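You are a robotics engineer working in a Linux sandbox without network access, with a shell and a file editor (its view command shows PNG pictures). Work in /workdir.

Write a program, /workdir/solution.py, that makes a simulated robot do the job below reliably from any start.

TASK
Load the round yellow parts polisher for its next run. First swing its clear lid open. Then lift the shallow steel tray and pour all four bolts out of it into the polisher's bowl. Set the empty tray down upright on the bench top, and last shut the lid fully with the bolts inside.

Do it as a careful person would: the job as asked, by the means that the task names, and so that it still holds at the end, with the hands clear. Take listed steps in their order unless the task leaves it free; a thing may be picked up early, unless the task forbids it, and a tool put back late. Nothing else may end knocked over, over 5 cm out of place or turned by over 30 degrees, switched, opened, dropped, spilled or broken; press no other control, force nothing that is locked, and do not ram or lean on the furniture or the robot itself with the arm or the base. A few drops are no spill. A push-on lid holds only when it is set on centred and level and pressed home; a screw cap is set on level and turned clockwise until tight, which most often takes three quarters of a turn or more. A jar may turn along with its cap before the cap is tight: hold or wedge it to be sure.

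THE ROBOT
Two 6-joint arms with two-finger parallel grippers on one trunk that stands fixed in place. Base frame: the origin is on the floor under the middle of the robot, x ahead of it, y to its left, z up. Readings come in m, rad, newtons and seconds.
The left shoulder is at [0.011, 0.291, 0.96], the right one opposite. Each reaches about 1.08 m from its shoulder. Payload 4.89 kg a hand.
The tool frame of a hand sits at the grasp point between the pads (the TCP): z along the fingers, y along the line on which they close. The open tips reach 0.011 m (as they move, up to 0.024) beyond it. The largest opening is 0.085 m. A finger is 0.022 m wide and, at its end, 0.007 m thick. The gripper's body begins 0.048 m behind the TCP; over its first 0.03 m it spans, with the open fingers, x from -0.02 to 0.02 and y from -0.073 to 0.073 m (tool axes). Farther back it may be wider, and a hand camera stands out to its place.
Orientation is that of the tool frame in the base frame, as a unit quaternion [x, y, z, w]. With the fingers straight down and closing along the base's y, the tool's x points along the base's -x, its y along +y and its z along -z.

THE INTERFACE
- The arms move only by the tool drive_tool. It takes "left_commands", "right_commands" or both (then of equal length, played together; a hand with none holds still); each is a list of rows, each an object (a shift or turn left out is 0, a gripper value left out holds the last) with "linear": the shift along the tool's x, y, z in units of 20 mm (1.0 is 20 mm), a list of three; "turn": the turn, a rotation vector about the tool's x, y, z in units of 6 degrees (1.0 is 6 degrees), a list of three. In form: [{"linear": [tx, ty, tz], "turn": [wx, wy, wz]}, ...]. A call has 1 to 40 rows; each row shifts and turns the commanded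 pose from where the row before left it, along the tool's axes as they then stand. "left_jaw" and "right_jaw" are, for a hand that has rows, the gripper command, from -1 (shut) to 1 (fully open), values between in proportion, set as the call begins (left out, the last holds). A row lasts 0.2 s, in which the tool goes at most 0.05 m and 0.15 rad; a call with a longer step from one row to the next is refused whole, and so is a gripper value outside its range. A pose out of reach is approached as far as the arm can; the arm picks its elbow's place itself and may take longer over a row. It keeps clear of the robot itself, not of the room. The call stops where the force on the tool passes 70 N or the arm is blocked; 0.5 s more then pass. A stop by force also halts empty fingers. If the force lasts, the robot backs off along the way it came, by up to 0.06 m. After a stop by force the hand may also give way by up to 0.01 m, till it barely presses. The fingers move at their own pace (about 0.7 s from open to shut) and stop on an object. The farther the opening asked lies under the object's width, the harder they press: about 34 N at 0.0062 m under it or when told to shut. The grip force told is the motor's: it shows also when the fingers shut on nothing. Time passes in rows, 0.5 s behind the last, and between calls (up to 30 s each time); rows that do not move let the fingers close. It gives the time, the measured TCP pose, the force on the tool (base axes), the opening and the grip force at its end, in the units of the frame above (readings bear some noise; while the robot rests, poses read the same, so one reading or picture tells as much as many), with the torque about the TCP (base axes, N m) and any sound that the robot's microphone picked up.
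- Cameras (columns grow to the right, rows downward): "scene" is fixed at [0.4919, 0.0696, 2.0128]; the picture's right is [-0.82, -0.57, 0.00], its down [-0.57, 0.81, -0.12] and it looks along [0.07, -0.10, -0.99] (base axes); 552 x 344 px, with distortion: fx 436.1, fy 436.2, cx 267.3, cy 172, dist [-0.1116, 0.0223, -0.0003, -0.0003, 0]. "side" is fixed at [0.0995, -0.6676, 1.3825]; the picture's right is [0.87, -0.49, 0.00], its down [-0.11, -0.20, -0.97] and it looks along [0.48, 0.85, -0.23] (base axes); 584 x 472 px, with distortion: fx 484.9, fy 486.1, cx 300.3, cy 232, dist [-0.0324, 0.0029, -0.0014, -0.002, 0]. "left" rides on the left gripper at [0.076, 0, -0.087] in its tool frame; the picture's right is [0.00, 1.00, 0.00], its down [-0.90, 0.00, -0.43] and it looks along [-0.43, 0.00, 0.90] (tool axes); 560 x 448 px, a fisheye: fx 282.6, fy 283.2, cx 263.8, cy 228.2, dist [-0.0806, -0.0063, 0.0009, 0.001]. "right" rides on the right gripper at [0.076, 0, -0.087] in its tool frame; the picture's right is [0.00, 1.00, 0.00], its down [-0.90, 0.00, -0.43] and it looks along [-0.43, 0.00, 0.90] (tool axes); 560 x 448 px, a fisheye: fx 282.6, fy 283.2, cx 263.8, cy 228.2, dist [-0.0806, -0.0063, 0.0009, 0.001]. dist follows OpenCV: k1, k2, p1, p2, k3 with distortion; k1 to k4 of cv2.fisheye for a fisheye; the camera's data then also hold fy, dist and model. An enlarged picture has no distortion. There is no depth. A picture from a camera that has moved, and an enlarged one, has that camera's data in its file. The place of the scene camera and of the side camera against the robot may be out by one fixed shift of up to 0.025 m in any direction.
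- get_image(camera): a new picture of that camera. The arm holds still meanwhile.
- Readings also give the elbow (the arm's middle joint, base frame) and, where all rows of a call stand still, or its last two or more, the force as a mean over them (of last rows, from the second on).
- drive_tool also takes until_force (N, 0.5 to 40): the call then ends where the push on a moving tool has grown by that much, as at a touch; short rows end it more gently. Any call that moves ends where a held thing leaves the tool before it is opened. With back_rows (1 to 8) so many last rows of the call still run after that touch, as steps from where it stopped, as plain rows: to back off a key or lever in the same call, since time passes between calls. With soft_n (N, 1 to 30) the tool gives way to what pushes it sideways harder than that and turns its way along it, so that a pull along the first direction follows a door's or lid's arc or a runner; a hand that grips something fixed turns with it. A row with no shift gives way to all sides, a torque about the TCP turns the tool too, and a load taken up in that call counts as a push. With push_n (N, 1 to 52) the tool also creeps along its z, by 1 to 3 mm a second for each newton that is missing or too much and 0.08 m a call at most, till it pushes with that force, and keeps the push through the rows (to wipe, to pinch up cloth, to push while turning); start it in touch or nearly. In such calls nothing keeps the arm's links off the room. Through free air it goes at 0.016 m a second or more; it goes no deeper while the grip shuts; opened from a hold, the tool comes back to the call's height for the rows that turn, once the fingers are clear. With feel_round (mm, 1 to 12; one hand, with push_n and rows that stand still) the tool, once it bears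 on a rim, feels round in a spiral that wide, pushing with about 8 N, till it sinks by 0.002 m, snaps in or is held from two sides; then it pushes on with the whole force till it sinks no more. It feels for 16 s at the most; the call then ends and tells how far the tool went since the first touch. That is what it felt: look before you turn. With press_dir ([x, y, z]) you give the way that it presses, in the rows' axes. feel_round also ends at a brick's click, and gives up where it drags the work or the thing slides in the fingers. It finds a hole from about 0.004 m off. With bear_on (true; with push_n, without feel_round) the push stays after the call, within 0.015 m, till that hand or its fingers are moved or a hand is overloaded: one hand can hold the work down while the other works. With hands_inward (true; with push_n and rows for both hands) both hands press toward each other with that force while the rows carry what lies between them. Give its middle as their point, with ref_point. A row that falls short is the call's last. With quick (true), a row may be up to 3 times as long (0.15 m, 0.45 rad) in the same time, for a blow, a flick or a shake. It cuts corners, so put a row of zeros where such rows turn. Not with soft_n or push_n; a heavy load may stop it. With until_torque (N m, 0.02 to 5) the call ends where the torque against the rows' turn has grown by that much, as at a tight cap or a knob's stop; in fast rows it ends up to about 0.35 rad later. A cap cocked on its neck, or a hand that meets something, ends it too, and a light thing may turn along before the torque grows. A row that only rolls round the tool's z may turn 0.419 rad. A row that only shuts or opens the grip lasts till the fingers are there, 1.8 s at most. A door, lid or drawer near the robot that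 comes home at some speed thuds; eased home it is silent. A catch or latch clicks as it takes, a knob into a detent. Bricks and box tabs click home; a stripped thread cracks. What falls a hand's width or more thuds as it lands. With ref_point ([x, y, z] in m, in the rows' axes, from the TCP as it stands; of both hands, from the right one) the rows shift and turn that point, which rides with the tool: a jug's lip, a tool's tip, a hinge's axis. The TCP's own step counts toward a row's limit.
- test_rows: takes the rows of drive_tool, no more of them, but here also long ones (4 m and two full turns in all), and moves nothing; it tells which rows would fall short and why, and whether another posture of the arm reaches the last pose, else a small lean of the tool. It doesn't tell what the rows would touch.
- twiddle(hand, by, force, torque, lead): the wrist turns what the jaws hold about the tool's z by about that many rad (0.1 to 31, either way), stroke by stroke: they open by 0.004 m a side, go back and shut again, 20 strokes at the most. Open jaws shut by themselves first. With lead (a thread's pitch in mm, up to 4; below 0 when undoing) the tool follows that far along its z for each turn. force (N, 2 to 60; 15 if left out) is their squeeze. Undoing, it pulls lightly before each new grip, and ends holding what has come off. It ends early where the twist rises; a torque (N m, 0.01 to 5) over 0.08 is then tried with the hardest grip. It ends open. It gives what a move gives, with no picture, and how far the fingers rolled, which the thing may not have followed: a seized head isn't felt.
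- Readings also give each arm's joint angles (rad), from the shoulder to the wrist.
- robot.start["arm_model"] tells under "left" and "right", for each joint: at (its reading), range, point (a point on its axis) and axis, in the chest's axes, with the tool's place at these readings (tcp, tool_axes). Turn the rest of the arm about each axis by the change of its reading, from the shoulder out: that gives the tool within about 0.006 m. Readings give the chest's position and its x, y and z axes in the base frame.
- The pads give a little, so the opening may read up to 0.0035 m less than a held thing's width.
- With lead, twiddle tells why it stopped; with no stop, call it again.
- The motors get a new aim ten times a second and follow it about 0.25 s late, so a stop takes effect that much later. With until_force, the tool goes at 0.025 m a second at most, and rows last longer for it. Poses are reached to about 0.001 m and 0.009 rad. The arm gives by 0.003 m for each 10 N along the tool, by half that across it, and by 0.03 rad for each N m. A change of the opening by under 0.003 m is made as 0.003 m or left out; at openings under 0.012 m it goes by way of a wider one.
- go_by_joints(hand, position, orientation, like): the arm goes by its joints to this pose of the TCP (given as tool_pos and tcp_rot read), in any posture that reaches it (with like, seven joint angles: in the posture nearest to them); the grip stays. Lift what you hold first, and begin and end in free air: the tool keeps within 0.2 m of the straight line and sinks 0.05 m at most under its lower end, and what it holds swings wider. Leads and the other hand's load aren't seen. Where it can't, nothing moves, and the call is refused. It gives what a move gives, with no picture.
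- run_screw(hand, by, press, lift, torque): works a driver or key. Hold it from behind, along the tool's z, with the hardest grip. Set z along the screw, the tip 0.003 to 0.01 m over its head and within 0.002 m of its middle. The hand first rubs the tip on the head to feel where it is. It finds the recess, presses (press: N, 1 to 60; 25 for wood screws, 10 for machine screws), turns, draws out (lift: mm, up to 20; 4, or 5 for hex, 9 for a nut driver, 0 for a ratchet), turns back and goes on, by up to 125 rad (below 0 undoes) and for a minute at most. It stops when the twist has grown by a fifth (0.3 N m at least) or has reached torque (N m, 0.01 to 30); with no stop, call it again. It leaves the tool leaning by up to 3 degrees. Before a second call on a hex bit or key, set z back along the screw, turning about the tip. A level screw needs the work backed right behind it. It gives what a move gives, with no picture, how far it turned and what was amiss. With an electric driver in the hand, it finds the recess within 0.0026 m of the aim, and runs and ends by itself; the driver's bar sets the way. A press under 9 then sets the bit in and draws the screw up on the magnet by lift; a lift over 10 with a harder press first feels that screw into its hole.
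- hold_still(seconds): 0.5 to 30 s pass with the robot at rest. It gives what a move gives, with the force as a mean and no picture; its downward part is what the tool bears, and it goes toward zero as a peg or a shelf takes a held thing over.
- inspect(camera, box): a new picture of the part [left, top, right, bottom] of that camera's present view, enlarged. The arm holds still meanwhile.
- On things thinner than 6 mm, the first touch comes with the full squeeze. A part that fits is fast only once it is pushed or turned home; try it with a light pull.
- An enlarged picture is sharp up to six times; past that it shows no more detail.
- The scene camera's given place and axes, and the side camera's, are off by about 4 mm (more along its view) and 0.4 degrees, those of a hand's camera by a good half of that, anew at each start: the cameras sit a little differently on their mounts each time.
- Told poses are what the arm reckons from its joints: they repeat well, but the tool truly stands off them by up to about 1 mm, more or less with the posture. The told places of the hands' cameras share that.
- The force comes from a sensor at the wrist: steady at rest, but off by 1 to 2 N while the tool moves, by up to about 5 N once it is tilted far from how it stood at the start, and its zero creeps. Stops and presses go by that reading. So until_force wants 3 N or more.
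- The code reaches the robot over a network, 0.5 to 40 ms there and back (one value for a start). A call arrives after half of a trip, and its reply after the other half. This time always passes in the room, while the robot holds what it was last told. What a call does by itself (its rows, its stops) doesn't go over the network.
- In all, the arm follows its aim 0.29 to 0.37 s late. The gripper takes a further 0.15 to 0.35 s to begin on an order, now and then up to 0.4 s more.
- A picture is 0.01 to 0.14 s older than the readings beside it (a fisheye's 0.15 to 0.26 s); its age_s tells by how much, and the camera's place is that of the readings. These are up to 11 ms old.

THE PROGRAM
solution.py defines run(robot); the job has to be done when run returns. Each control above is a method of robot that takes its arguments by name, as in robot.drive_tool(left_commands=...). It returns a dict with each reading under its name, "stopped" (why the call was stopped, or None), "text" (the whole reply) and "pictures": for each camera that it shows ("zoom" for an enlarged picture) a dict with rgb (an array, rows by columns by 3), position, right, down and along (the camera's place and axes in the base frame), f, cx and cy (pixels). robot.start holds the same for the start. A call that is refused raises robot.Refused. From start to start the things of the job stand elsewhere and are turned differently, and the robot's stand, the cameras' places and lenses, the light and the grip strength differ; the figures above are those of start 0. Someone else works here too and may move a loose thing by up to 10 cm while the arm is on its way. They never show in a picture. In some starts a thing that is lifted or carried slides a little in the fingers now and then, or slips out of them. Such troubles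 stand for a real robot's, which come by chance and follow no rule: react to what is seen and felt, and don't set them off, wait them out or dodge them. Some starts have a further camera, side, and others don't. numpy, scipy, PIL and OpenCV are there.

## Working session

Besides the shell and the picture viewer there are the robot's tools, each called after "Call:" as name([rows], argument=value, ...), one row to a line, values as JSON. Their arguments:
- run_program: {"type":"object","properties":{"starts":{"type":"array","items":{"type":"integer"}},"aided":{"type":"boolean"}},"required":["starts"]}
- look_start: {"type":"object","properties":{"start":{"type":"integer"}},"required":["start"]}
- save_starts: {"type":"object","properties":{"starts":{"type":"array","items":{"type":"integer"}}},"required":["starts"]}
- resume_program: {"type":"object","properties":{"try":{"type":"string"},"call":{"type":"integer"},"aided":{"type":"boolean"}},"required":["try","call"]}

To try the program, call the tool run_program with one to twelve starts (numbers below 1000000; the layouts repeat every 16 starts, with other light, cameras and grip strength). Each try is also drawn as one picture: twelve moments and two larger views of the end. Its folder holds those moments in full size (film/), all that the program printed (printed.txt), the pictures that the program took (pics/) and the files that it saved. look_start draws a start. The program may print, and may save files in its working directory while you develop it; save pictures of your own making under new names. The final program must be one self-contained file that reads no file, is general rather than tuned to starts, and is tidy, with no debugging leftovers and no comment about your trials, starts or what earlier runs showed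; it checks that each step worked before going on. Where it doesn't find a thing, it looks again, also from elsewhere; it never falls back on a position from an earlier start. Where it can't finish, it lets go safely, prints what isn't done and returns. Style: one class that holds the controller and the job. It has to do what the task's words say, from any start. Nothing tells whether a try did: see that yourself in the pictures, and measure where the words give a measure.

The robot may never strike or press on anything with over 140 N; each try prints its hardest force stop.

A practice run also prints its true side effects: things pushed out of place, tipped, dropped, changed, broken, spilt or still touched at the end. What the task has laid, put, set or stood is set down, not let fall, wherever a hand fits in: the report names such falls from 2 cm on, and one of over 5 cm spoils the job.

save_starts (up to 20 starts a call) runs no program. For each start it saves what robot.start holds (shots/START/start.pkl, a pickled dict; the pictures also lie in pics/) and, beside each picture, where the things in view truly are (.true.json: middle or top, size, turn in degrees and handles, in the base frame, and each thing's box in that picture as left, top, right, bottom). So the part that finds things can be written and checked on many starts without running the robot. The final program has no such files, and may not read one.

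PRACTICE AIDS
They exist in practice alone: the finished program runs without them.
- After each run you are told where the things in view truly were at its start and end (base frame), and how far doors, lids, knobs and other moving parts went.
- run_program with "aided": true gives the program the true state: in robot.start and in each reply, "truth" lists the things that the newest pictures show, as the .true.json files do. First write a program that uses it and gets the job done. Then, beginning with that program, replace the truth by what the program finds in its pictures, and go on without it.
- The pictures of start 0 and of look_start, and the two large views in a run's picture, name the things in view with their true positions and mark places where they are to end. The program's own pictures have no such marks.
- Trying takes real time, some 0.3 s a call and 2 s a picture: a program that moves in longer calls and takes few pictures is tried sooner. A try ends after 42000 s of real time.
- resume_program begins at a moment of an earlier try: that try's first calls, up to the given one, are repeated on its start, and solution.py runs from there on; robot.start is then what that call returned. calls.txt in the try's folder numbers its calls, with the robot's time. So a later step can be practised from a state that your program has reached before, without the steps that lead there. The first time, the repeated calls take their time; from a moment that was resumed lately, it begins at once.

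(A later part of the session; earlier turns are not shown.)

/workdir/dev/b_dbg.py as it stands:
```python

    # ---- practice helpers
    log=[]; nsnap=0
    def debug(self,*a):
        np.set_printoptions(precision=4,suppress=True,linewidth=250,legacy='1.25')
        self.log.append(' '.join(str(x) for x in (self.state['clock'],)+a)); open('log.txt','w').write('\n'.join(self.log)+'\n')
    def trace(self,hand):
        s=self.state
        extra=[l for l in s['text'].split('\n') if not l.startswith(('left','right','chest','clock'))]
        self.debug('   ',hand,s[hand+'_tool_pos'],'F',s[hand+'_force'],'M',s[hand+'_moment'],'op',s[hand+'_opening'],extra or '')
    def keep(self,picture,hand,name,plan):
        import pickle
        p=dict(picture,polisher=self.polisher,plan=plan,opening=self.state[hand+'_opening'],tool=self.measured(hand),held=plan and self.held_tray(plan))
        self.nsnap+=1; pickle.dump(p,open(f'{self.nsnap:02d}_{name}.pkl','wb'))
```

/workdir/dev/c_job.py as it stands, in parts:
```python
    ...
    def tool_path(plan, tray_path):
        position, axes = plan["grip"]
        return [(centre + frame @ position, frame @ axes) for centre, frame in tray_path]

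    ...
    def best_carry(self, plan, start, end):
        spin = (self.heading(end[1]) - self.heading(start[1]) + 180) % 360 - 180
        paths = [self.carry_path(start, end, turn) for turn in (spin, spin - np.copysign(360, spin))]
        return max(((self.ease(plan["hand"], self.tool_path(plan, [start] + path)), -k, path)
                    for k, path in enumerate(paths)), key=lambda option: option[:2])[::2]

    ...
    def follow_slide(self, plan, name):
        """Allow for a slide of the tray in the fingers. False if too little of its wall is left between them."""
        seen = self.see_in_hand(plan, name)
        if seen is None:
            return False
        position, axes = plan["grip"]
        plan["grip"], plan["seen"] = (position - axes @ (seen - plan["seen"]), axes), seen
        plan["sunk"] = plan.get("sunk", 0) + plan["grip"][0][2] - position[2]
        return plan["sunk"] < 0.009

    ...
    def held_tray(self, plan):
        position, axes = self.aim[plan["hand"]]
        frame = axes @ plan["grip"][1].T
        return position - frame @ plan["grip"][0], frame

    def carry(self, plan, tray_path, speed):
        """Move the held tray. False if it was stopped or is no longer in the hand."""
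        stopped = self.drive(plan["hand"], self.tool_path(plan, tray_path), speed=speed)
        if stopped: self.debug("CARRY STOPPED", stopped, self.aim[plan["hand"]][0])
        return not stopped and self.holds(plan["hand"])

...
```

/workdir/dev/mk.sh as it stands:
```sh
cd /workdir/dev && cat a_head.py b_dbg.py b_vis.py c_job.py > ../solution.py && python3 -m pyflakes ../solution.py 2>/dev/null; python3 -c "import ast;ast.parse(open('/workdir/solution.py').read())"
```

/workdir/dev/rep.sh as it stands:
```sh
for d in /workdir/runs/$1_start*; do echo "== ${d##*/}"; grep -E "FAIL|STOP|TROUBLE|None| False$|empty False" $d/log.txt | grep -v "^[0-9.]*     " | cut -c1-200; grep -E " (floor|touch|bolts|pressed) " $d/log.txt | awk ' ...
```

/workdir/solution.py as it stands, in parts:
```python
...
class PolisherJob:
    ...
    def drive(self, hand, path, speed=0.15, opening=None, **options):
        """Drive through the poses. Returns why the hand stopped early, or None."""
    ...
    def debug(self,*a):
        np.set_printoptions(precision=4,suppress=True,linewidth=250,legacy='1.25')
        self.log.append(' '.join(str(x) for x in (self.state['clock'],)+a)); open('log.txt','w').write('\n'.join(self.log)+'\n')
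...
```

```bash
cd /workdir && sh dev/rep.sh 008; for s in 14 15 17; do echo "=== $s"; grep -v '^[0-9.]*     ' runs/008_start$s/log.txt | grep -v -E "polisher|pressed" | sed 's/\(\.[0-9]\{4\}\)[0-9]*/\1/g' | cut -c1-190; done
```

```text
== 008_start12
134.0 survey None [(0.54, False), (0.54, False), (0.54, False)] [ 0.003  -0.001   0.0026]
137.8 survey None [(0.66, False), (0.66, False), (0.64, False)] [ 0.0038 -0.0009  0.0018]
 floor [-0.6 -0.7 0.1]; touch [0.5 0.4 0.9]; bolts 4 [0.9, 0.8, 0.8, 0.7, 0.1]; pressed [-0.0 -0.0 0.0];
== 008_start13
 floor [-0.1 0.2 -1.1]; touch [ 0.9 -1.2 0.7]; bolts 4 [0.9, 0.8, 0.6, 0.5, 0.0]; pressed [-0.0 0.0 -0.0 ];
== 008_start14
81.7 CARRY STOPPED stopped in row 5 (left hand): the held thing left the tool; the commanded pose is now the measured one [ 0.5058 -0.0849  1.0349]
154.0 CARRY STOPPED stopped in row 18 (left hand): the held thing left the tool; the commanded pose is now the measured one [ 0.5157 -0.0855  1.0746]
 floor [-0.2 0.6 1.3]; floor [-0.2 1.4 1.6]; bolts 4 [0.9, 0.8, 0.8, 0.7, 0.0]; pressed [-0.0 0.0 0.0];
== 008_start15
86.8 CARRY STOPPED stopped in row 8 (right hand): the held thing left the tool; the commanded pose is now the measured one [0.4824 0.0278 1.0862]
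 floor [-0.7 0.1 -1.8]; floor [ 0.2 -0.1 -0.7]; touch [ 0.8 -0.4 15.1]; bolts 4 [0.9, 0.8, 0.8, 0.8, 0.0]; pressed [-0.0 0.0 -0.0];
== 008_start17
86.6 CARRY STOPPED stopped in row 8 (right hand): the held thing left the tool; the commanded pose is now the measured one [0.4981 0.1357 1.0984]
118.1 PINCH FAILED stopped in row 2 (right hand): the force on the tool changed by as much as was asked; the commanded pose now lies on the row's line, as far along as the tool got 0.022
161.1 PINCH FAILED None 0.0032
 floor [0.0 0.4 2.2]; floor [ 1.7 2.0 -0.0]; touch [ 0.0 -0.6 3.7 ]; floor [ 1.5 -0.2 7.1]; touch [-0.0 1.5 14.0]; bolts 4 [0.9, 0.9, 0.9, 0.8, 0.0]; pressed [0.0 0.0 0.0];
== 008_start18
 floor [-0.5 -0.0 -1.2]; touch [ 1.3 -0.2 2.9]; bolts 4 [1.0, 0.9, 0.7, 0.6, 0.1]; pressed [-0.0 0.0 -0.0];
== 008_start19
 floor [-0.1 0.2 0.5]; touch [ 0.3 -0.2 3.4]; bolts 4 [1.0, 0.9, 0.9, 0.7, 0.1]; pressed [0.0 0.0 0.0 ];
== 008_start20
 floor [ 0.0 0.8 -1.2]; touch [ 1.1 -0.9 0.9]; bolts 4 [0.9, 0.8, 0.8, 0.8, 0.0]; pressed [ 0.0 0.0 -0.0];
== 008_start21
 floor [0.2 0.5 1.6]; touch [1.2 0.3 1.1]; bolts 4 [0.9, 0.8, 0.8, 0.7, 0.0]; pressed [0.0 0.0 0.0];
== 008_start22
 floor [-0.4 0.3 -1.3]; touch [ 0.4 -1.3 1.4]; bolts 4 [0.9, 0.8, 0.8, 0.7, 0.0]; pressed [-0.0 -0.0 -0.0];
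=== 14
53.6 survey (array([ 0.4855, -0.0241,  0.9229]), 20.8911) [(0.73, True), (0.71, True), (0.69, True)] [-0.0066  0.0002 -0.0111]
53.6 plan {'hand': 'left', 'quarter': 0, 'side': 1, 'half': (0.0885, 0.0635), 'skew': 45.0, 'ways': (60.0, 150.0), 'score': 1.5608, 'room': 0.8608}
63.8 sight (array([ 0.0075,  0.0021, -0.0021]), 0.0833) [(0.85, True), (0.5, False), (0.44, False), (0.47, False)]
67.5 sight (array([-0.    , -0.0008, -0.0023]), 0.1512) [(0.83, True), (0.58, False), (0.59, False), (0.49, False)]
72.6 floor [-0.2563  0.6214  1.3138] True
79.0 weight 3.1799
80.0 lifted in hand [-0.1954 -0.0172 -7.958 ] [-0.0269 -0.6824 -0.2069] 0.8 True
81.7 CARRY STOPPED stopped in row 5 (left hand): the held thing left the tool; the commanded pose is now the measured one [ 0.5058 -0.0849  1.0349]
95.5 survey (array([ 0.4863, -0.0293,  0.9227]), 20.2976) [(0.74, True), (0.72, True), (0.74, True)] [-0.0068  0.0002 -0.0107]
95.5 plan {'hand': 'left', 'quarter': 0, 'side': 1, 'half': (0.0885, 0.0635), 'skew': 45.0, 'ways': (60.0, 150.0), 'score': 1.5608, 'room': 0.8608}
105.7 sight (array([ 0.0077,  0.0021, -0.0021]), -0.1212) [(0.85, True), (0.51, False), (0.59, False), (0.57, False)]
109.3 sight (array([-0.0003, -0.0004, -0.0022]), 0.2253) [(0.83, True), (0.58, False), (0.58, False), (0.47, False)]
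114.0 floor [-0.2397  1.4288  1.6691] True
120.6 weight 3.29
121.6 lifted in hand [ 0.2946 -0.0591 -8.1114] [ 0.2346 -0.1986 -0.2662] 0.8 True
127.8 over in hand [ 0.4607  0.5711 -7.6766] [ 0.1909  0.2076 -0.0354] 0.84 True
143.7 empty True 0
150.0 place [0.0091 0.004  0.    ]
154.0 CARRY STOPPED stopped in row 18 (left hand): the held thing left the tool; the commanded pose is now the measured one [ 0.5157 -0.0855  1.0746]
168.0 survey (array([ 0.5744, -0.1236,  0.9236]), 14.1658) [(0.78, True), (0.78, True), (0.76, True)] [-0.0064 -0.0002 -0.0108]
174.5 bolts 4 [0.99, 0.89, 0.83, 0.74, 0.01]
=== 15
54.8 survey (array([ 0.4581, -0.0334,  0.9261]), 152.4607) [(0.81, True), (0.81, True), (0.79, True)] [ 0.0004 -0.0007 -0.0031]
54.8 plan {'hand': 'right', 'quarter': 2, 'side': -1, 'half': (0.0885, 0.0635), 'skew': 60.0, 'ways': (60.0, 120.0), 'score': 1.5499, 'room': 1.0}
67.0 sight (array([ 0.0042,  0.005 , -0.0016]), -0.7733) [(0.85, True), (0.61, False), (0.62, True), (0.5, False)]
70.9 sight (array([-0.0002, -0.0035, -0.0043]), 0.3732) [(0.81, True), (0.48, False), (0.51, False), (0.47, False)]
76.6 floor [-0.7764  0.1562 -1.8989] True
83.5 weight 4.07
84.5 lifted in hand [ 2.4494  1.849  -6.9875] [1.4066 0.0354 0.2405] 0.8 True
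86.8 CARRY STOPPED stopped in row 8 (right hand): the held thing left the tool; the commanded pose is now the measured one [0.4824 0.0278 1.0862]
101.2 survey (array([ 0.4683, -0.0267,  0.9249]), 151.1384) [(0.76, True), (0.76, True), (0.73, True)] [ 0.0048 -0.0042 -0.0062]
101.2 plan {'hand': 'right', 'quarter': 2, 'side': -1, 'half': (0.0885, 0.0635), 'skew': 60.0, 'ways': (60.0, 120.0), 'score': 1.5499, 'room': 1.0}
111.8 sight (array([-0.0002,  0.0069, -0.0008]), 0.0823) [(0.85, True), (0.63, True), (0.59, False), (0.58, False)]
115.6 sight (array([-0.0003, -0.0035, -0.0034]), 0.2086) [(0.83, True), (0.57, False), (0.54, False), (0.6, False)]
121.1 floor [ 0.2886 -0.1959 -0.7696] True
128.1 weight 3.2300
129.2 lifted in hand [-0.407   1.7603 -6.0332] [0.9598 0.0529 0.2087] 0.81 True
135.5 over in hand [-2.1122  2.4524 -4.2957] [ 0.4431 -0.3659  0.1246] 0.82 True
151.7 empty True 0
158.1 place [0.0093 0.0037 0.    ]
165.1 touch [ 0.8762 -0.4019 15.1239] True
179.2 survey (array([ 0.4818, -0.0247,  0.9245]), 152.5824) [(0.78, True), (0.78, True), (0.77, True)] [ 0.0046 -0.0045 -0.0065]
194.0 bolts 4 [0.93, 0.86, 0.86, 0.82, 0.04]
=== 17
54.5 survey (array([0.4953, 0.074 , 0.922 ]), 169.9088) [(0.78, True), (0.78, True), (0.76, True)] [-0.0023  0.0011 -0.0024]
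54.5 plan {'hand': 'right', 'quarter': 2, 'side': -1, 'half': (0.0885, 0.0635), 'skew': 45.0, 'ways': (45.0, 120.0), 'score': 1.4736, 'room': 0.9529}
68.1 sight (array([ 0.0005, -0.0009,  0.0009]), -0.7888) [(0.79, True), (0.38, False), (0.5, False), (0.4, False)]
71.7 sight (array([ 0.0002, -0.0017, -0.0002]), -0.0382) [(0.76, True), (0.4, False), (0.39, False), (0.4, False)]
76.6 floor [0.033  0.4357 2.2697] True
83.3 weight 3.77
84.3 lifted in hand [-3.2289 -0.2633 -1.3131] [-0.3295  0.1494 -0.2091] 0.72 True
86.6 CARRY STOPPED stopped in row 8 (right hand): the held thing left the tool; the commanded pose is now the measured one [0.4981 0.1357 1.0984]
101.3 survey (array([0.5123, 0.1469, 0.9265]), 167.5803) [(0.8, True), (0.79, True), (0.78, True)] [0.0001 0.0019 0.0003]
101.3 plan {'hand': 'right', 'quarter': 2, 'side': -1, 'half': (0.0885, 0.0635), 'skew': 45.0, 'ways': (45.0, 120.0), 'score': 1.6529, 'room': 0.9529}
111.6 sight (array([ 0.0005, -0.0058, -0.0015]), -1.4518) [(0.78, True), (0.38, False), (0.42, False), (0.42, False)]
115.2 sight (array([-0.0003,  0.0004, -0.0002]), -0.0128) [(0.76, True), (0.44, False), (0.41, False), (0.43, False)]
118.1 PINCH FAILED stopped in row 2 (right hand): the force on the tool changed by as much as was asked; the commanded pose now lies on the row's line, as far along as the tool got 0.022
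131.8 survey (array([0.5123, 0.1466, 0.9266]), 167.2091) [(0.79, True), (0.78, True), (0.77, True)] [0.0003 0.0019 0.0002]
131.8 plan {'hand': 'left', 'quarter': 2, 'side': 1, 'half': (0.0885, 0.0635), 'skew': 45.0, 'ways': (45.0, 150.0), 'score': 0.9253, 'room': 0.2253}
145.9 sight (array([ 0.0022, -0.0055, -0.0023]), -0.7299) [(0.75, True), (0.55, False), (0.57, False), (0.54, False)]
149.4 sight (array([ 0.0044, -0.0008, -0.0039]), 0.3693) [(0.71, True), (0.58, False), (0.4, False), (0.58, False)]
154.5 floor [ 1.7965  2.0531 -0.0001] True
161.1 weight -2.12
161.1 PINCH FAILED None 0.0032
163.0 touch [ 0.0307 -0.67    3.7   ] True
180.6 survey (array([0.508 , 0.1478, 0.9254]), 167.6041) [(0.83, True), (0.83, True), (0.81, True)] [-0.0025  0.001  -0.0026]
180.6 plan {'hand': 'left', 'quarter': 3, 'side': 1, 'half': (0.0635, 0.0885), 'skew': 60.0, 'ways': (60.0, 150.0), 'score': 0.4641, 'room': 0.4141}
188.6 sight (array([0.0007, 0.0018, 0.0014]), 0.3523) [(0.74, True), (0.45, False), (0.46, False), (0.46, False)]
192.1 sight (array([0.0002, 0.0012, 0.0036]), -0.2300) [(0.72, True), (0.49, False), (0.49, False), (0.48, False)]
196.0 floor [ 1.5264 -0.2749  7.1562] True
202.4 weight 5.92
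203.4 lifted in hand [-2.5248 -0.2105 -4.6876] [ 0.0852 -5.9945  0.4154] 0.8 True
211.9 over in hand [-1.1615  1.8201 -8.8816] [ 0.1878 -7.7461  0.3073] 0.76 True
228.0 empty True 0
234.4 place [ 0.0091 -0.0042  0.    ]
243.4 touch [-0.0985  1.5486 14.0676] True
255.3 survey (array([0.5193, 0.1429, 0.9251]), 166.1512) [(0.78, True), (0.78, True), (0.76, True)] [-0.0024  0.001  -0.0026]
261.9 bolts 4 [0.98, 0.97, 0.93, 0.89, 0.03]
```

```bash
cd /workdir && for s in 14 15; do echo "== $s"; awk '($1>76 && $1<90) || ($1>125 && $1<172)' runs/008_start$s/log.txt | grep '^[0-9.]*     ' | sed 's/the commanded pose.*//' | cut -c1-200; done; cat runs/008_start15/printed.txt; ls runs/008_start15/film
```

```text
== 14
76.7     left [0.5065, -0.0847, 0.9309] F [1.2, -1.5, 0.3] M [0.22, 0.23, 0.22] op 0.0029 
77.9     left [0.506, -0.0847, 0.9431] F [1.2, -2.0, -3.5] M [0.14, -0.02, 0.22] op 0.0032 
81.7     left [0.5058, -0.0849, 1.0349] F [1.1, -1.6, -0.4] M [0.27, 0.02, 0.18] op 0.0 ['stopped in row 5 (left hand): the held thing left the tool; 
83.9     left [0.5058, -0.0849, 1.0348] F [1.2, -1.7, -0.8] M [0.28, 0.0, 0.19] op 0.022 
85.3     left [0.5058, -0.0846, 1.0647] F [1.6, -1.9, -1.0] M [0.31, 0.02, 0.2] op 0.022 
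86.6     left [0.5056, -0.0845, 1.1348] F [1.3, -1.7, -0.5] M [0.28, 0.03, 0.19] op 0.022 
126.8     left [0.6538, -0.0905, 1.0972] F [1.3, -1.7, -2.6] M [0.07, 0.08, 0.21] op 0.0032 
135.7     left [0.7326, 0.0603, 1.1971] F [1.2, -1.1, -2.0] M [0.32, 0.04, 0.12] op 0.0032 
142.7     left [0.6782, 0.132, 1.1488] F [3.1, -3.8, -2.9] M [0.25, -0.11, 0.59] op 0.0032 
150.0     left [0.6535, -0.0915, 1.0967] F [1.4, -1.9, -1.3] M [0.26, 0.09, 0.21] op 0.0032 
154.0     left [0.5157, -0.0855, 1.0746] F [1.7, -1.4, -0.2] M [0.24, 0.11, 0.2] op 0.0 ['stopped in row 18 (left hand): the held thing left the tool; 
156.2     left [0.5157, -0.0855, 1.0746] F [1.4, -1.6, -0.1] M [0.25, 0.1, 0.2] op 0.022 
157.7     left [0.5158, -0.0853, 1.1043] F [1.4, -1.7, -0.1] M [0.26, 0.08, 0.19] op 0.022 
158.9     left [0.5157, -0.0851, 1.1743] F [2.0, -2.0, -0.4] M [0.31, 0.14, 0.25] op 0.022 
167.0     left [0.4886, 0.0389, 1.246] F [0.4, 0.0, -0.2] M [-0.01, 0.07, 0.0] op 0.0847 
== 15
76.6     right [0.4825, 0.0289, 0.9287] F [2.7, 0.3, -2.0] M [-0.15, 0.03, -0.13] op 0.0224 ["stopped in row 10 (right hand): the force on the tool changed by as much as was asked; 
77.5     right [0.4826, 0.0289, 0.9304] F [3.3, -0.3, -2.4] M [-0.06, 0.16, -0.12] op 0.0224 
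81.1     right [0.4827, 0.0289, 0.9304] F [3.5, 0.1, -2.6] M [-0.07, 0.07, -0.12] op 0.0029 
82.4     right [0.4832, 0.0287, 0.9421] F [2.9, 0.0, -6.7] M [0.02, -0.04, -0.12] op 0.0032 
86.8     right [0.4824, 0.0278, 1.0862] F [3.3, -0.4, -3.4] M [-0.09, 0.08, -0.13] op 0.0 ['stopped in row 8 (right hand): the held thing left the tool; 
89.3     right [0.4825, 0.0277, 1.0865] F [3.5, -0.4, -3.1] M [-0.07, 0.14, -0.14] op 0.022 
125.6     right [0.4897, 0.037, 0.9306] F [3.8, 0.0, -3.0] M [-0.24, -0.09, -0.09] op 0.0029 
127.1     right [0.4899, 0.0373, 0.9426] F [3.3, 0.3, -6.4] M [-0.02, 0.03, -0.18] op 0.0032 
134.4     right [0.6104, 0.2275, 1.0996] F [2.6, 0.1, -6.2] M [0.15, 0.02, 0.06] op 0.0032 
143.5     right [0.7071, 0.1174, 1.2042] F [1.0, 1.6, -8.6] M [0.3, -0.51, 0.03] op 0.0029 
150.6     right [0.6693, 0.0302, 1.1662] F [1.4, 1.9, -11.1] M [0.34, -1.05, -0.09] op 0.0032 
158.1     right [0.6117, 0.2275, 1.0984] F [3.0, 0.6, -5.1] M [0.09, 0.12, -0.01] op 0.0032 
163.2     right [0.5007, 0.0389, 0.9543] F [3.2, -0.2, -4.4] M [0.1, 0.15, -0.11] op 0.0032 
165.1     right [0.5011, 0.0389, 0.9439] F [2.7, 0.5, -3.7] M [-0.12, 0.04, -0.12] op 0.0029 ["stopped in row 7 (right hand): the force on the tool changed by as much as was asked; 
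167.4     right [0.5012, 0.0389, 0.9439] F [2.9, 0.4, -2.5] M [-0.13, 0.12, -0.14] op 0.022 
168.9     right [0.5009, 0.0388, 0.9728] F [3.2, 0.6, -3.5] M [-0.19, 0.07, -0.19] op 0.022 
170.2     right [0.5006, 0.0387, 1.0437] F [3.4, 0.4, -3.0] M [-0.15, 0.14, -0.2] op 0.022 
Done.
00_0s.png
01_15s.png
02_46s.png
03_61s.png
04_81s.png
05_92s.png
06_119s.png
07_134s.png
08_163s.png
09_193s.png
10_231s.png
11_244s.png
```

```bash
cd /workdir && for s in 15 14; do grep -n "" runs/008_start$s/calls.txt | sed -n '27,37p' | cut -c1-110; echo; done; cat > dev/x_lift.py <<'E'
import numpy as np
from scipy.spatial.transform import Rotation as R
def run(robot):
    s=robot.hold_still(seconds=0.5)
    h='left' if s['left_opening']<0.01 else 'right'
    A=R.from_quat(s[h+'_tcp_rot']).as_matrix(); up=(A.T@[0,0,0.5]).tolist()
    out=[]
    for k in range(17):
        s=robot.drive_tool(**{h+'_commands':[{'linear':up}]})
        tr=robot.get_image(camera=h)['truth']; tr=tr if isinstance(tr,list) else tr['things']
        t=[x for x in tr if x['name']=='steel parts tray']
        d=(np.array(t[0]['centre'])-s[h+'_tool_pos'])*1000 if t else np.zeros(3)
        out.append(f"{s['clock']} z{s[h+'_tool_pos'][2]:.3f} d{d.round().astype(int).tolist()} t{t[0]['tilt'] if t else ''} op{s[h+'_opening']*1000:.1f} g{s[h+'_grasp_force']:.0f}"+(' STOP' if s['stopped'] else ''))
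        if s[h+'_opening']<0.001: break
    print(' | '.join(out))
E
cp dev/x_lift.py solution.py
```

```text
27:27 78.6 s hold_still
28:28 81.1 s drive_tool
29:29 82.4 s drive_tool
30:30 83.5 s hold_still
31:31 84.5 s hold_still
32:32 84.5 s get_image
33:33 86.8 s drive_tool
34:34 89.3 s drive_tool
35:35 90.9 s drive_tool
36:36 92.2 s drive_tool
37:37 100.1 s drive_tool

27:27 76.7 s drive_tool
28:28 77.9 s drive_tool
29:29 79.0 s hold_still
30:30 80.0 s hold_still
31:31 80.0 s get_image
32:32 81.7 s drive_tool
33:33 83.9 s drive_tool
34:34 85.3 s drive_tool
35:35 86.6 s drive_tool
36:36 94.5 s drive_tool
37:37 95.5 s hold_still
```

Call:
resume_program(try="runs/008_start15", call=32, aided=true)

```text
start 15: the program ran to its end; ended at 93 s after 15 calls; force stops 0; side effects: none; picture: runs/009_start15/film.png
truly, at the start (base frame, m): polisher lid middle [0.711, 0.08, 1.049], turned to -0.0 degrees (shut 0.0, open 95.0); steel parts tray middle [0.46, -0.033, 0.912], turned 152.0 degrees; polisher bowl top [0.72, 0.08, 0.984], turned -90.0 degrees; cover bolt middle [0.523, -0.042, 0.907], turned -118.0 degrees; cover bolt middle [0.504, -0.031, 0.907], turned -112.0 degrees; cover bolt middle [0.484, -0.021, 0.907], turned -118.0 degrees; cover bolt middle [0.465, -0.011, 0.907], turned -112.0 degrees; wash bench top top [0.625, 0.5, 0.9], turned -90.0 degrees
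truly, at the end (base frame, m): polisher lid middle [0.834, 0.08, 1.172], turned to 93.6 degrees (shut 0.0, open 95.0); steel parts tray middle [0.467, -0.021, 0.912], turned 152.0 degrees; polisher bowl top [0.72, 0.08, 0.984], turned -90.0 degrees; cover bolt middle [0.547, -0.016, 0.906], turned -83.0 degrees; cover bolt middle [0.516, -0.032, 0.907], turned -134.0 degrees; cover bolt middle [0.506, -0.01, 0.906], turned -132.0 degrees; cover bolt middle [0.488, -0.013, 0.909], turned 170.0 degrees; wash bench top top [0.625, 0.5, 0.9], turned -90.0 degrees; polisher switch middle [0.603, 0.08, 0.929], turned to -12.0 degrees (shut -12.0, open 12.0); polisher disc middle [0.72, 0.08, 0.981], turned to 0.0 degrees (shut 0.0, open 360.0); disc polisher middle [0.724, 0.08, 0.973], turned -90.0 degrees; dull axle nut middle [0.423, 0.25, 0.908], turned -90.0 degrees; gummed jet block middle [0.423, 0.34, 0.922], turned -70.0 degrees; disc polisher cord middle [0.857, -0.023, 0.943]; disc polisher plug middle [0.887, -0.04, 1.07], turned -90.0 degrees; ultrasonic start key middle [0.611, 0.41, 0.924], slid to -0.0 (shut 0.0, open 0.004)
truly, parts that move: polisher lid turns from 0 (shut) to 95 (open) degrees: -0 at the start, -0 to 93.6 on the way, 93.6 at the end; polisher switch turns from -12 (shut) to 12 (open) degrees: -12 at the start, -12 to -12 on the way, -12 at the end; polisher disc turns from 0 (shut) to 360 (open) degrees: -0 at the start, -0 to -0 on the way, 0 at the end; ultrasonic start key slides from 0 (shut) to 4 (open) mm: -0 at the start, -0 to -0 on the way, -0 at the end; eight millimetre o-rings drawer slides from 0 (shut) to 115 (open) mm: 0 at the start, 0 to 0 on the way, 0 at the end
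86.5 z0.953 d[-21, -60, -19] t1 op3.2 g35 | 87.5 z0.962 d[-22, -60, -18] t1 op3.2 g36 | 88.5 z0.973 d[-21, -60, -19] t1 op3.2 g35 | 89.4 z0.983 d[-22, -61, -19] t1 op3.2 g36 | 90.4 z0.993 d[-21, -60, -19] t1 op3.2 g35 | 91.3 z1.003 d[-22, -60, -19] t1 op3.2 g35 | 92.6 z1.013 d[-16, -50, -101] t0 op0.0 g29 STOP
```

```bash
cd /workdir && echo "def run(robot):
    robot.hold_still(seconds=1)" > solution.py; sed -n '56,72p' runs/008_start15/calls.txt | tr '\n' ';'
```

```text
56 135.5 s hold_still;57 135.5 s get_image;58 143.5 s drive_tool;59 150.6 s drive_tool;60 151.7 s hold_still;61 151.7 s get_image;62 158.1 s drive_tool;63 163.2 s drive_tool;64 165.1 s drive_tool;65 167.4 s drive_tool;66 168.9 s drive_tool;67 170.2 s drive_tool;68 178.2 s drive_tool;69 179.2 s hold_still;70 179.2 s get_image;71 185.0 s drive_tool;72 193.0 s drive_tool;
```

Call:
resume_program(try="runs/008_start15", call=37)

```text
start 15: the program ran to its end; ended at 102 s after 1 calls; force stops 0; side effects: parts tray was dropped, not set down; picture: runs/010_start15/film.png
truly, at the start (base frame, m): polisher lid middle [0.711, 0.08, 1.049], turned to -0.0 degrees (shut 0.0, open 95.0); steel parts tray middle [0.46, -0.033, 0.912], turned 152.0 degrees; polisher bowl top [0.72, 0.08, 0.984], turned -90.0 degrees; cover bolt middle [0.523, -0.042, 0.907], turned -118.0 degrees; cover bolt middle [0.504, -0.031, 0.907], turned -112.0 degrees; cover bolt middle [0.484, -0.021, 0.907], turned -118.0 degrees; cover bolt middle [0.465, -0.011, 0.907], turned -112.0 degrees; wash bench top top [0.625, 0.5, 0.9], turned -90.0 degrees
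truly, at the end (base frame, m): polisher lid middle [0.834, 0.08, 1.172], turned to 93.6 degrees (shut 0.0, open 95.0); steel parts tray middle [0.465, -0.024, 0.912], turned 152.0 degrees; polisher bowl top [0.72, 0.08, 0.984], turned -90.0 degrees; cover bolt middle [0.535, -0.03, 0.906], turned 54.0 degrees; cover bolt middle [0.441, -0.031, 0.907], turned -69.0 degrees; cover bolt middle [0.499, -0.008, 0.906], turned -138.0 degrees; cover bolt middle [0.475, -0.007, 0.907], turned -140.0 degrees; wash bench top top [0.625, 0.5, 0.9], turned -90.0 degrees; polisher switch middle [0.603, 0.08, 0.929], turned to -12.0 degrees (shut -12.0, open 12.0); polisher disc middle [0.72, 0.08, 0.981], turned to 0.0 degrees (shut 0.0, open 360.0); disc polisher middle [0.724, 0.08, 0.973], turned -90.0 degrees; dull axle nut middle [0.423, 0.25, 0.908], turned -90.0 degrees; disc polisher plug middle [0.887, -0.04, 1.07], turned -90.0 degrees
truly, parts that move: polisher lid turns from 0 (shut) to 95 (open) degrees: -0 at the start, -0 to 93.6 on the way, 93.6 at the end; polisher switch turns from -12 (shut) to 12 (open) degrees: -12 at the start, -12 to -12 on the way, -12 at the end; polisher disc turns from 0 (shut) to 360 (open) degrees: 0 at the start, 0 to 0 on the way, 0 at the end; ultrasonic start key slides from 0 (shut) to 4 (open) mm: -0 at the start, -0 to -0 on the way, -0 at the end
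```

```bash
cd /workdir/dev && python3 - <<'E'
s=open('c_job.py').read()
s=s.replace('''        if not self.carry(plan, self.best_carry(plan, self.held_tray(plan), path[0])[1], 0.12) \\
                or not self.follow_slide(plan, "over"):''','''        way = self.best_carry(plan, self.held_tray(plan), path[0])[1]
        if not (self.carry(plan, way[:4], 0.04) and self.carry(plan, way[4:], 0.12) and self.follow_slide(plan, "over")):''')
open('c_job.py','w').write(s)
E
sh mk.sh; python3 - <<'E'
s=open('/workdir/solution.py').read()
s=s.replace('''        stopped = self.drive(plan["hand"], self.tool_path(plan, tray_path), speed=speed)
''','''        stopped = None
        for k in range(0, len(tray_path), 4):
            stopped = self.drive(plan["hand"], self.tool_path(plan, tray_path[k:k+4]), speed=speed)
            tr = self.robot.get_image(camera=plan["hand"])["truth"]; tr = tr if isinstance(tr, list) else tr["things"]
            t = [x for x in tr if x["name"] == "steel parts tray"]; H = self.held_tray(plan)
            if t: self.debug("TRUE", ((np.array(t[0]["centre"]) - (H[0] - .0125 * H[1][:, 2])) @ H[1] * 1000).round().astype(int).tolist(), "tilt", t[0]["tilt"], round(np.degrees(np.arccos(min(1, H[1][2, 2])))), "z", round(H[0][2], 2))
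            if stopped: break
''').replace('''        plan["grip"], plan["seen"] = (position - axes @ (seen - plan["seen"]), axes), seen
''','')
open('/workdir/solution.py','w').write(s)
E
```

```text
(no output)
```

Call:
run_program(starts=[14,7], aided=true)

```text
start 14: the program ran to its end; ended at 202 s after 112 calls; force stops 0; side effects: none; picture: runs/011_start14/film.png
truly, at the start (base frame, m): polisher lid middle [0.711, 0.08, 1.049], turned to -0.0 degrees (shut 0.0, open 95.0); steel parts tray middle [0.489, -0.024, 0.912], turned -159.0 degrees; polisher bowl top [0.72, 0.08, 0.984], turned -90.0 degrees; cover bolt middle [0.537, 0.018, 0.907], turned -69.0 degrees; cover bolt middle [0.517, 0.01, 0.907], turned -63.0 degrees; cover bolt middle [0.496, 0.002, 0.907], turned -69.0 degrees; cover bolt middle [0.475, -0.006, 0.907], turned -63.0 degrees; wash bench top top [0.625, 0.5, 0.9], turned -90.0 degrees
truly, at the end (base frame, m): polisher lid middle [0.711, 0.08, 1.049], turned to -0.0 degrees (shut 0.0, open 95.0); steel parts tray middle [0.5, -0.018, 0.912], turned -159.0 degrees; cover bolt middle [0.736, 0.075, 0.988], turned -93.0 degrees; cover bolt middle [0.64, 0.075, 0.988], turned -75.0 degrees; cover bolt middle [0.757, 0.079, 0.987], turned -60.0 degrees; cover bolt middle [0.737, 0.148, 0.988], turned -23.0 degrees; wash bench top top [0.625, 0.5, 0.9], turned -90.0 degrees
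truly, parts that move: polisher lid turns from 0 (shut) to 95 (open) degrees: -0 at the start, -0 to 95 on the way, -0 at the end; polisher switch turns from -12 (shut) to 12 (open) degrees: -12 at the start, -12 to -12 on the way, -12 at the end; polisher disc turns from 0 (shut) to 360 (open) degrees: -0 at the start, -0 to -0 on the way, 0 at the end; ultrasonic start key slides from 0 (shut) to 4 (open) mm: -0 at the start, -0 to -0 on the way, -0 at the end; eight millimetre o-rings drawer slides from 0 (shut) to 115 (open) mm: 0 at the start, 0 to 0 on the way, 0 at the end; eighteen millimetre o-rings drawer slides from 0 (shut) to 115 (open) mm: -0 at the start, -0 to -0 on the way, -0 at the end; twenty millimetre oil seals drawer slides from 0 (shut) to 115 (open) mm: 0 at the start, 0 to 0 on the way, 0 at the end; ten millimetre sump rings drawer slides from 0 (shut) to 115 (open) mm: 0 at the start, 0 to 0 on the way, 0 at the end
Done.

start 7: the program ran to its end; ended at 204 s after 112 calls; force stops 0; side effects: none; picture: runs/011_start7/film.png
truly, at the start (base frame, m): polisher lid middle [0.811, 0.08, 1.049], turned to -0.0 degrees (shut 0.0, open 95.0); steel parts tray middle [0.59, -0.067, 0.912], turned -94.0 degrees; polisher bowl top [0.82, 0.08, 0.984], turned -90.0 degrees; cover bolt middle [0.572, -0.006, 0.907], turned -4.0 degrees; cover bolt middle [0.571, -0.028, 0.907], turned 2.0 degrees; cover bolt middle [0.569, -0.05, 0.907], turned -4.0 degrees; cover bolt middle [0.568, -0.072, 0.907], turned 2.0 degrees; wash bench top top [0.725, 0.5, 0.9], turned -90.0 degrees
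truly, at the end (base frame, m): polisher lid middle [0.811, 0.08, 1.049], turned to -0.0 degrees (shut 0.0, open 95.0); steel parts tray middle [0.591, -0.071, 0.912], turned -93.0 degrees; polisher bowl top [0.82, 0.08, 0.984], turned -90.0 degrees; cover bolt middle [0.807, 0.102, 0.988], turned 31.0 degrees; cover bolt middle [0.781, 0.036, 0.988], turned 120.0 degrees; cover bolt middle [0.765, 0.104, 0.987], turned 154.0 degrees; cover bolt middle [0.806, 0.085, 0.987], turned 62.0 degrees; wash bench top top [0.725, 0.5, 0.9], turned -90.0 degrees
truly, parts that move: polisher lid turns from 0 (shut) to 95 (open) degrees: -0 at the start, -0 to 93.5 on the way, -0 at the end; polisher switch turns from -12 (shut) to 12 (open) degrees: -12 at the start, -12 to -12 on the way, -12 at the end; polisher disc turns from 0 (shut) to 360 (open) degrees: -0 at the start, -0 to -0 on the way, 0 at the end; ultrasonic start key slides from 0 (shut) to 4 (open) mm: -0 at the start, -0 to -0 on the way, -0 at the end; eight millimetre o-rings drawer slides from 0 (shut) to 115 (open) mm: 0 at the start, 0 to 0 on the way, 0 at the end; eighteen millimetre o-rings drawer slides from 0 (shut) to 115 (open) mm: -0 at the start, -0 to -0 on the way, -0 at the end; twenty millimetre oil seals drawer slides from 0 (shut) to 115 (open) mm: 0 at the start, 0 to 0 on the way, 0 at the end; ten millimetre sump rings drawer slides from 0 (shut) to 115 (open) mm: 0 at the start, 0 to 0 on the way, 0 at the end
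Done.
```

```bash
cd /workdir; for s in 14 7; do echo "== $s"; grep -E "TRUE|touch|STOP|FAIL" runs/011_start$s/log.txt | sed 's/TRUE //; s/tilt //' | tr '\n' '|'; echo; done; sh dev/mk.sh
```

```text
== 14
84.7 [-3, 0, -2] 1 0 z 1.1|86.2 [-3, 0, -2] 1 0 z 1.1|87.6 [-3, 0, -2] 1 0 z 1.1|89.1 [-4, 1, -1] 1 0 z 1.1|90.0 [-4, 1, -2] 1 0 z 1.09|93.3 [-4, 0, -1] 15 15 z 1.11|95.6 [-4, 0, -1] 35 35 z 1.13|97.8 [-4, 0, -2] 55 55 z 1.15|100.1 [-4, 0, -1] 75 75 z 1.15|101.6 [-4, -1, -1] 85 85 z 1.14|103.8 [-4, 0, -1] 95 95 z 1.14|106.1 [-3, 0, -1] 105 105 z 1.13|108.4 [-4, -1, -1] 115 115 z 1.12|110.7 [-3, -1, 1] 124 125 z 1.12|113.4 [-5, -2, 1] 110 110 z 1.12|114.9 [-2, 0, 0] 90 90 z 1.14|116.4 [-2, 0, -1] 70 70 z 1.15|117.8 [-2, 1, -1] 50 50 z 1.14|119.4 [-1, 0, -1] 30 30 z 1.13|120.9 [-2, 0, 1] 10 10 z 1.1|122.1 [-2, 1, -7] 2 0 z 1.09|123.6 [-2, 0, -7] 2 0 z 1.1|125.2 [-1, 1, -7] 2 0 z 1.1|126.7 [-1, 1, -7] 2 0 z 1.1|128.1 [-1, 0, -7] 2 0 z 1.1|129.8 [0, 1, -11] 3 0 z 0.95|132.1 touch [-0.3626  0.6787  8.1755] True|
== 7
84.4 [-1, 1, -1] 1 0 z 1.1|86.7 [-1, 0, -2] 1 0 z 1.1|89.2 [-1, 0, -2] 1 0 z 1.1|91.5 [-1, 0, -8] 2 0 z 1.1|92.4 [-1, 0, -7] 2 0 z 1.1|95.8 [-1, -1, -8] 15 15 z 1.11|98.0 [-1, 0, -8] 34 35 z 1.14|100.3 [-1, 0, -6] 54 55 z 1.16|102.6 [0, 0, -7] 74 75 z 1.16|104.1 [-1, 0, -7] 84 85 z 1.15|106.4 [-1, 0, -6] 94 95 z 1.13|108.7 [-1, -1, -6] 104 105 z 1.13|111.0 [-2, -1, -5] 113 115 z 1.13|113.4 [-1, 0, -6] 123 125 z 1.11|116.2 [-2, 0, -6] 108 110 z 1.13|117.8 [-1, 0, -7] 89 90 z 1.14|119.2 [1, 0, -7] 68 70 z 1.16|121.0 [3, 0, -9] 48 50 z 1.16|122.5 [2, 0, -8] 28 30 z 1.14|124.0 [2, 0, -8] 9 10 z 1.11|125.3 [1, 0, -9] 4 0 z 1.1|126.8 [2, 0, -8] 4 0 z 1.1|128.3 [3, 0, -8] 4 0 z 1.1|130.3 [3, 0, -8] 4 0 z 1.1|132.6 [3, 0, -8] 4 0 z 1.1|134.5 [3, 0, -8] 4 0 z 0.95|136.7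 touch [-0.2579 -0.3553 10.1443] True|
```

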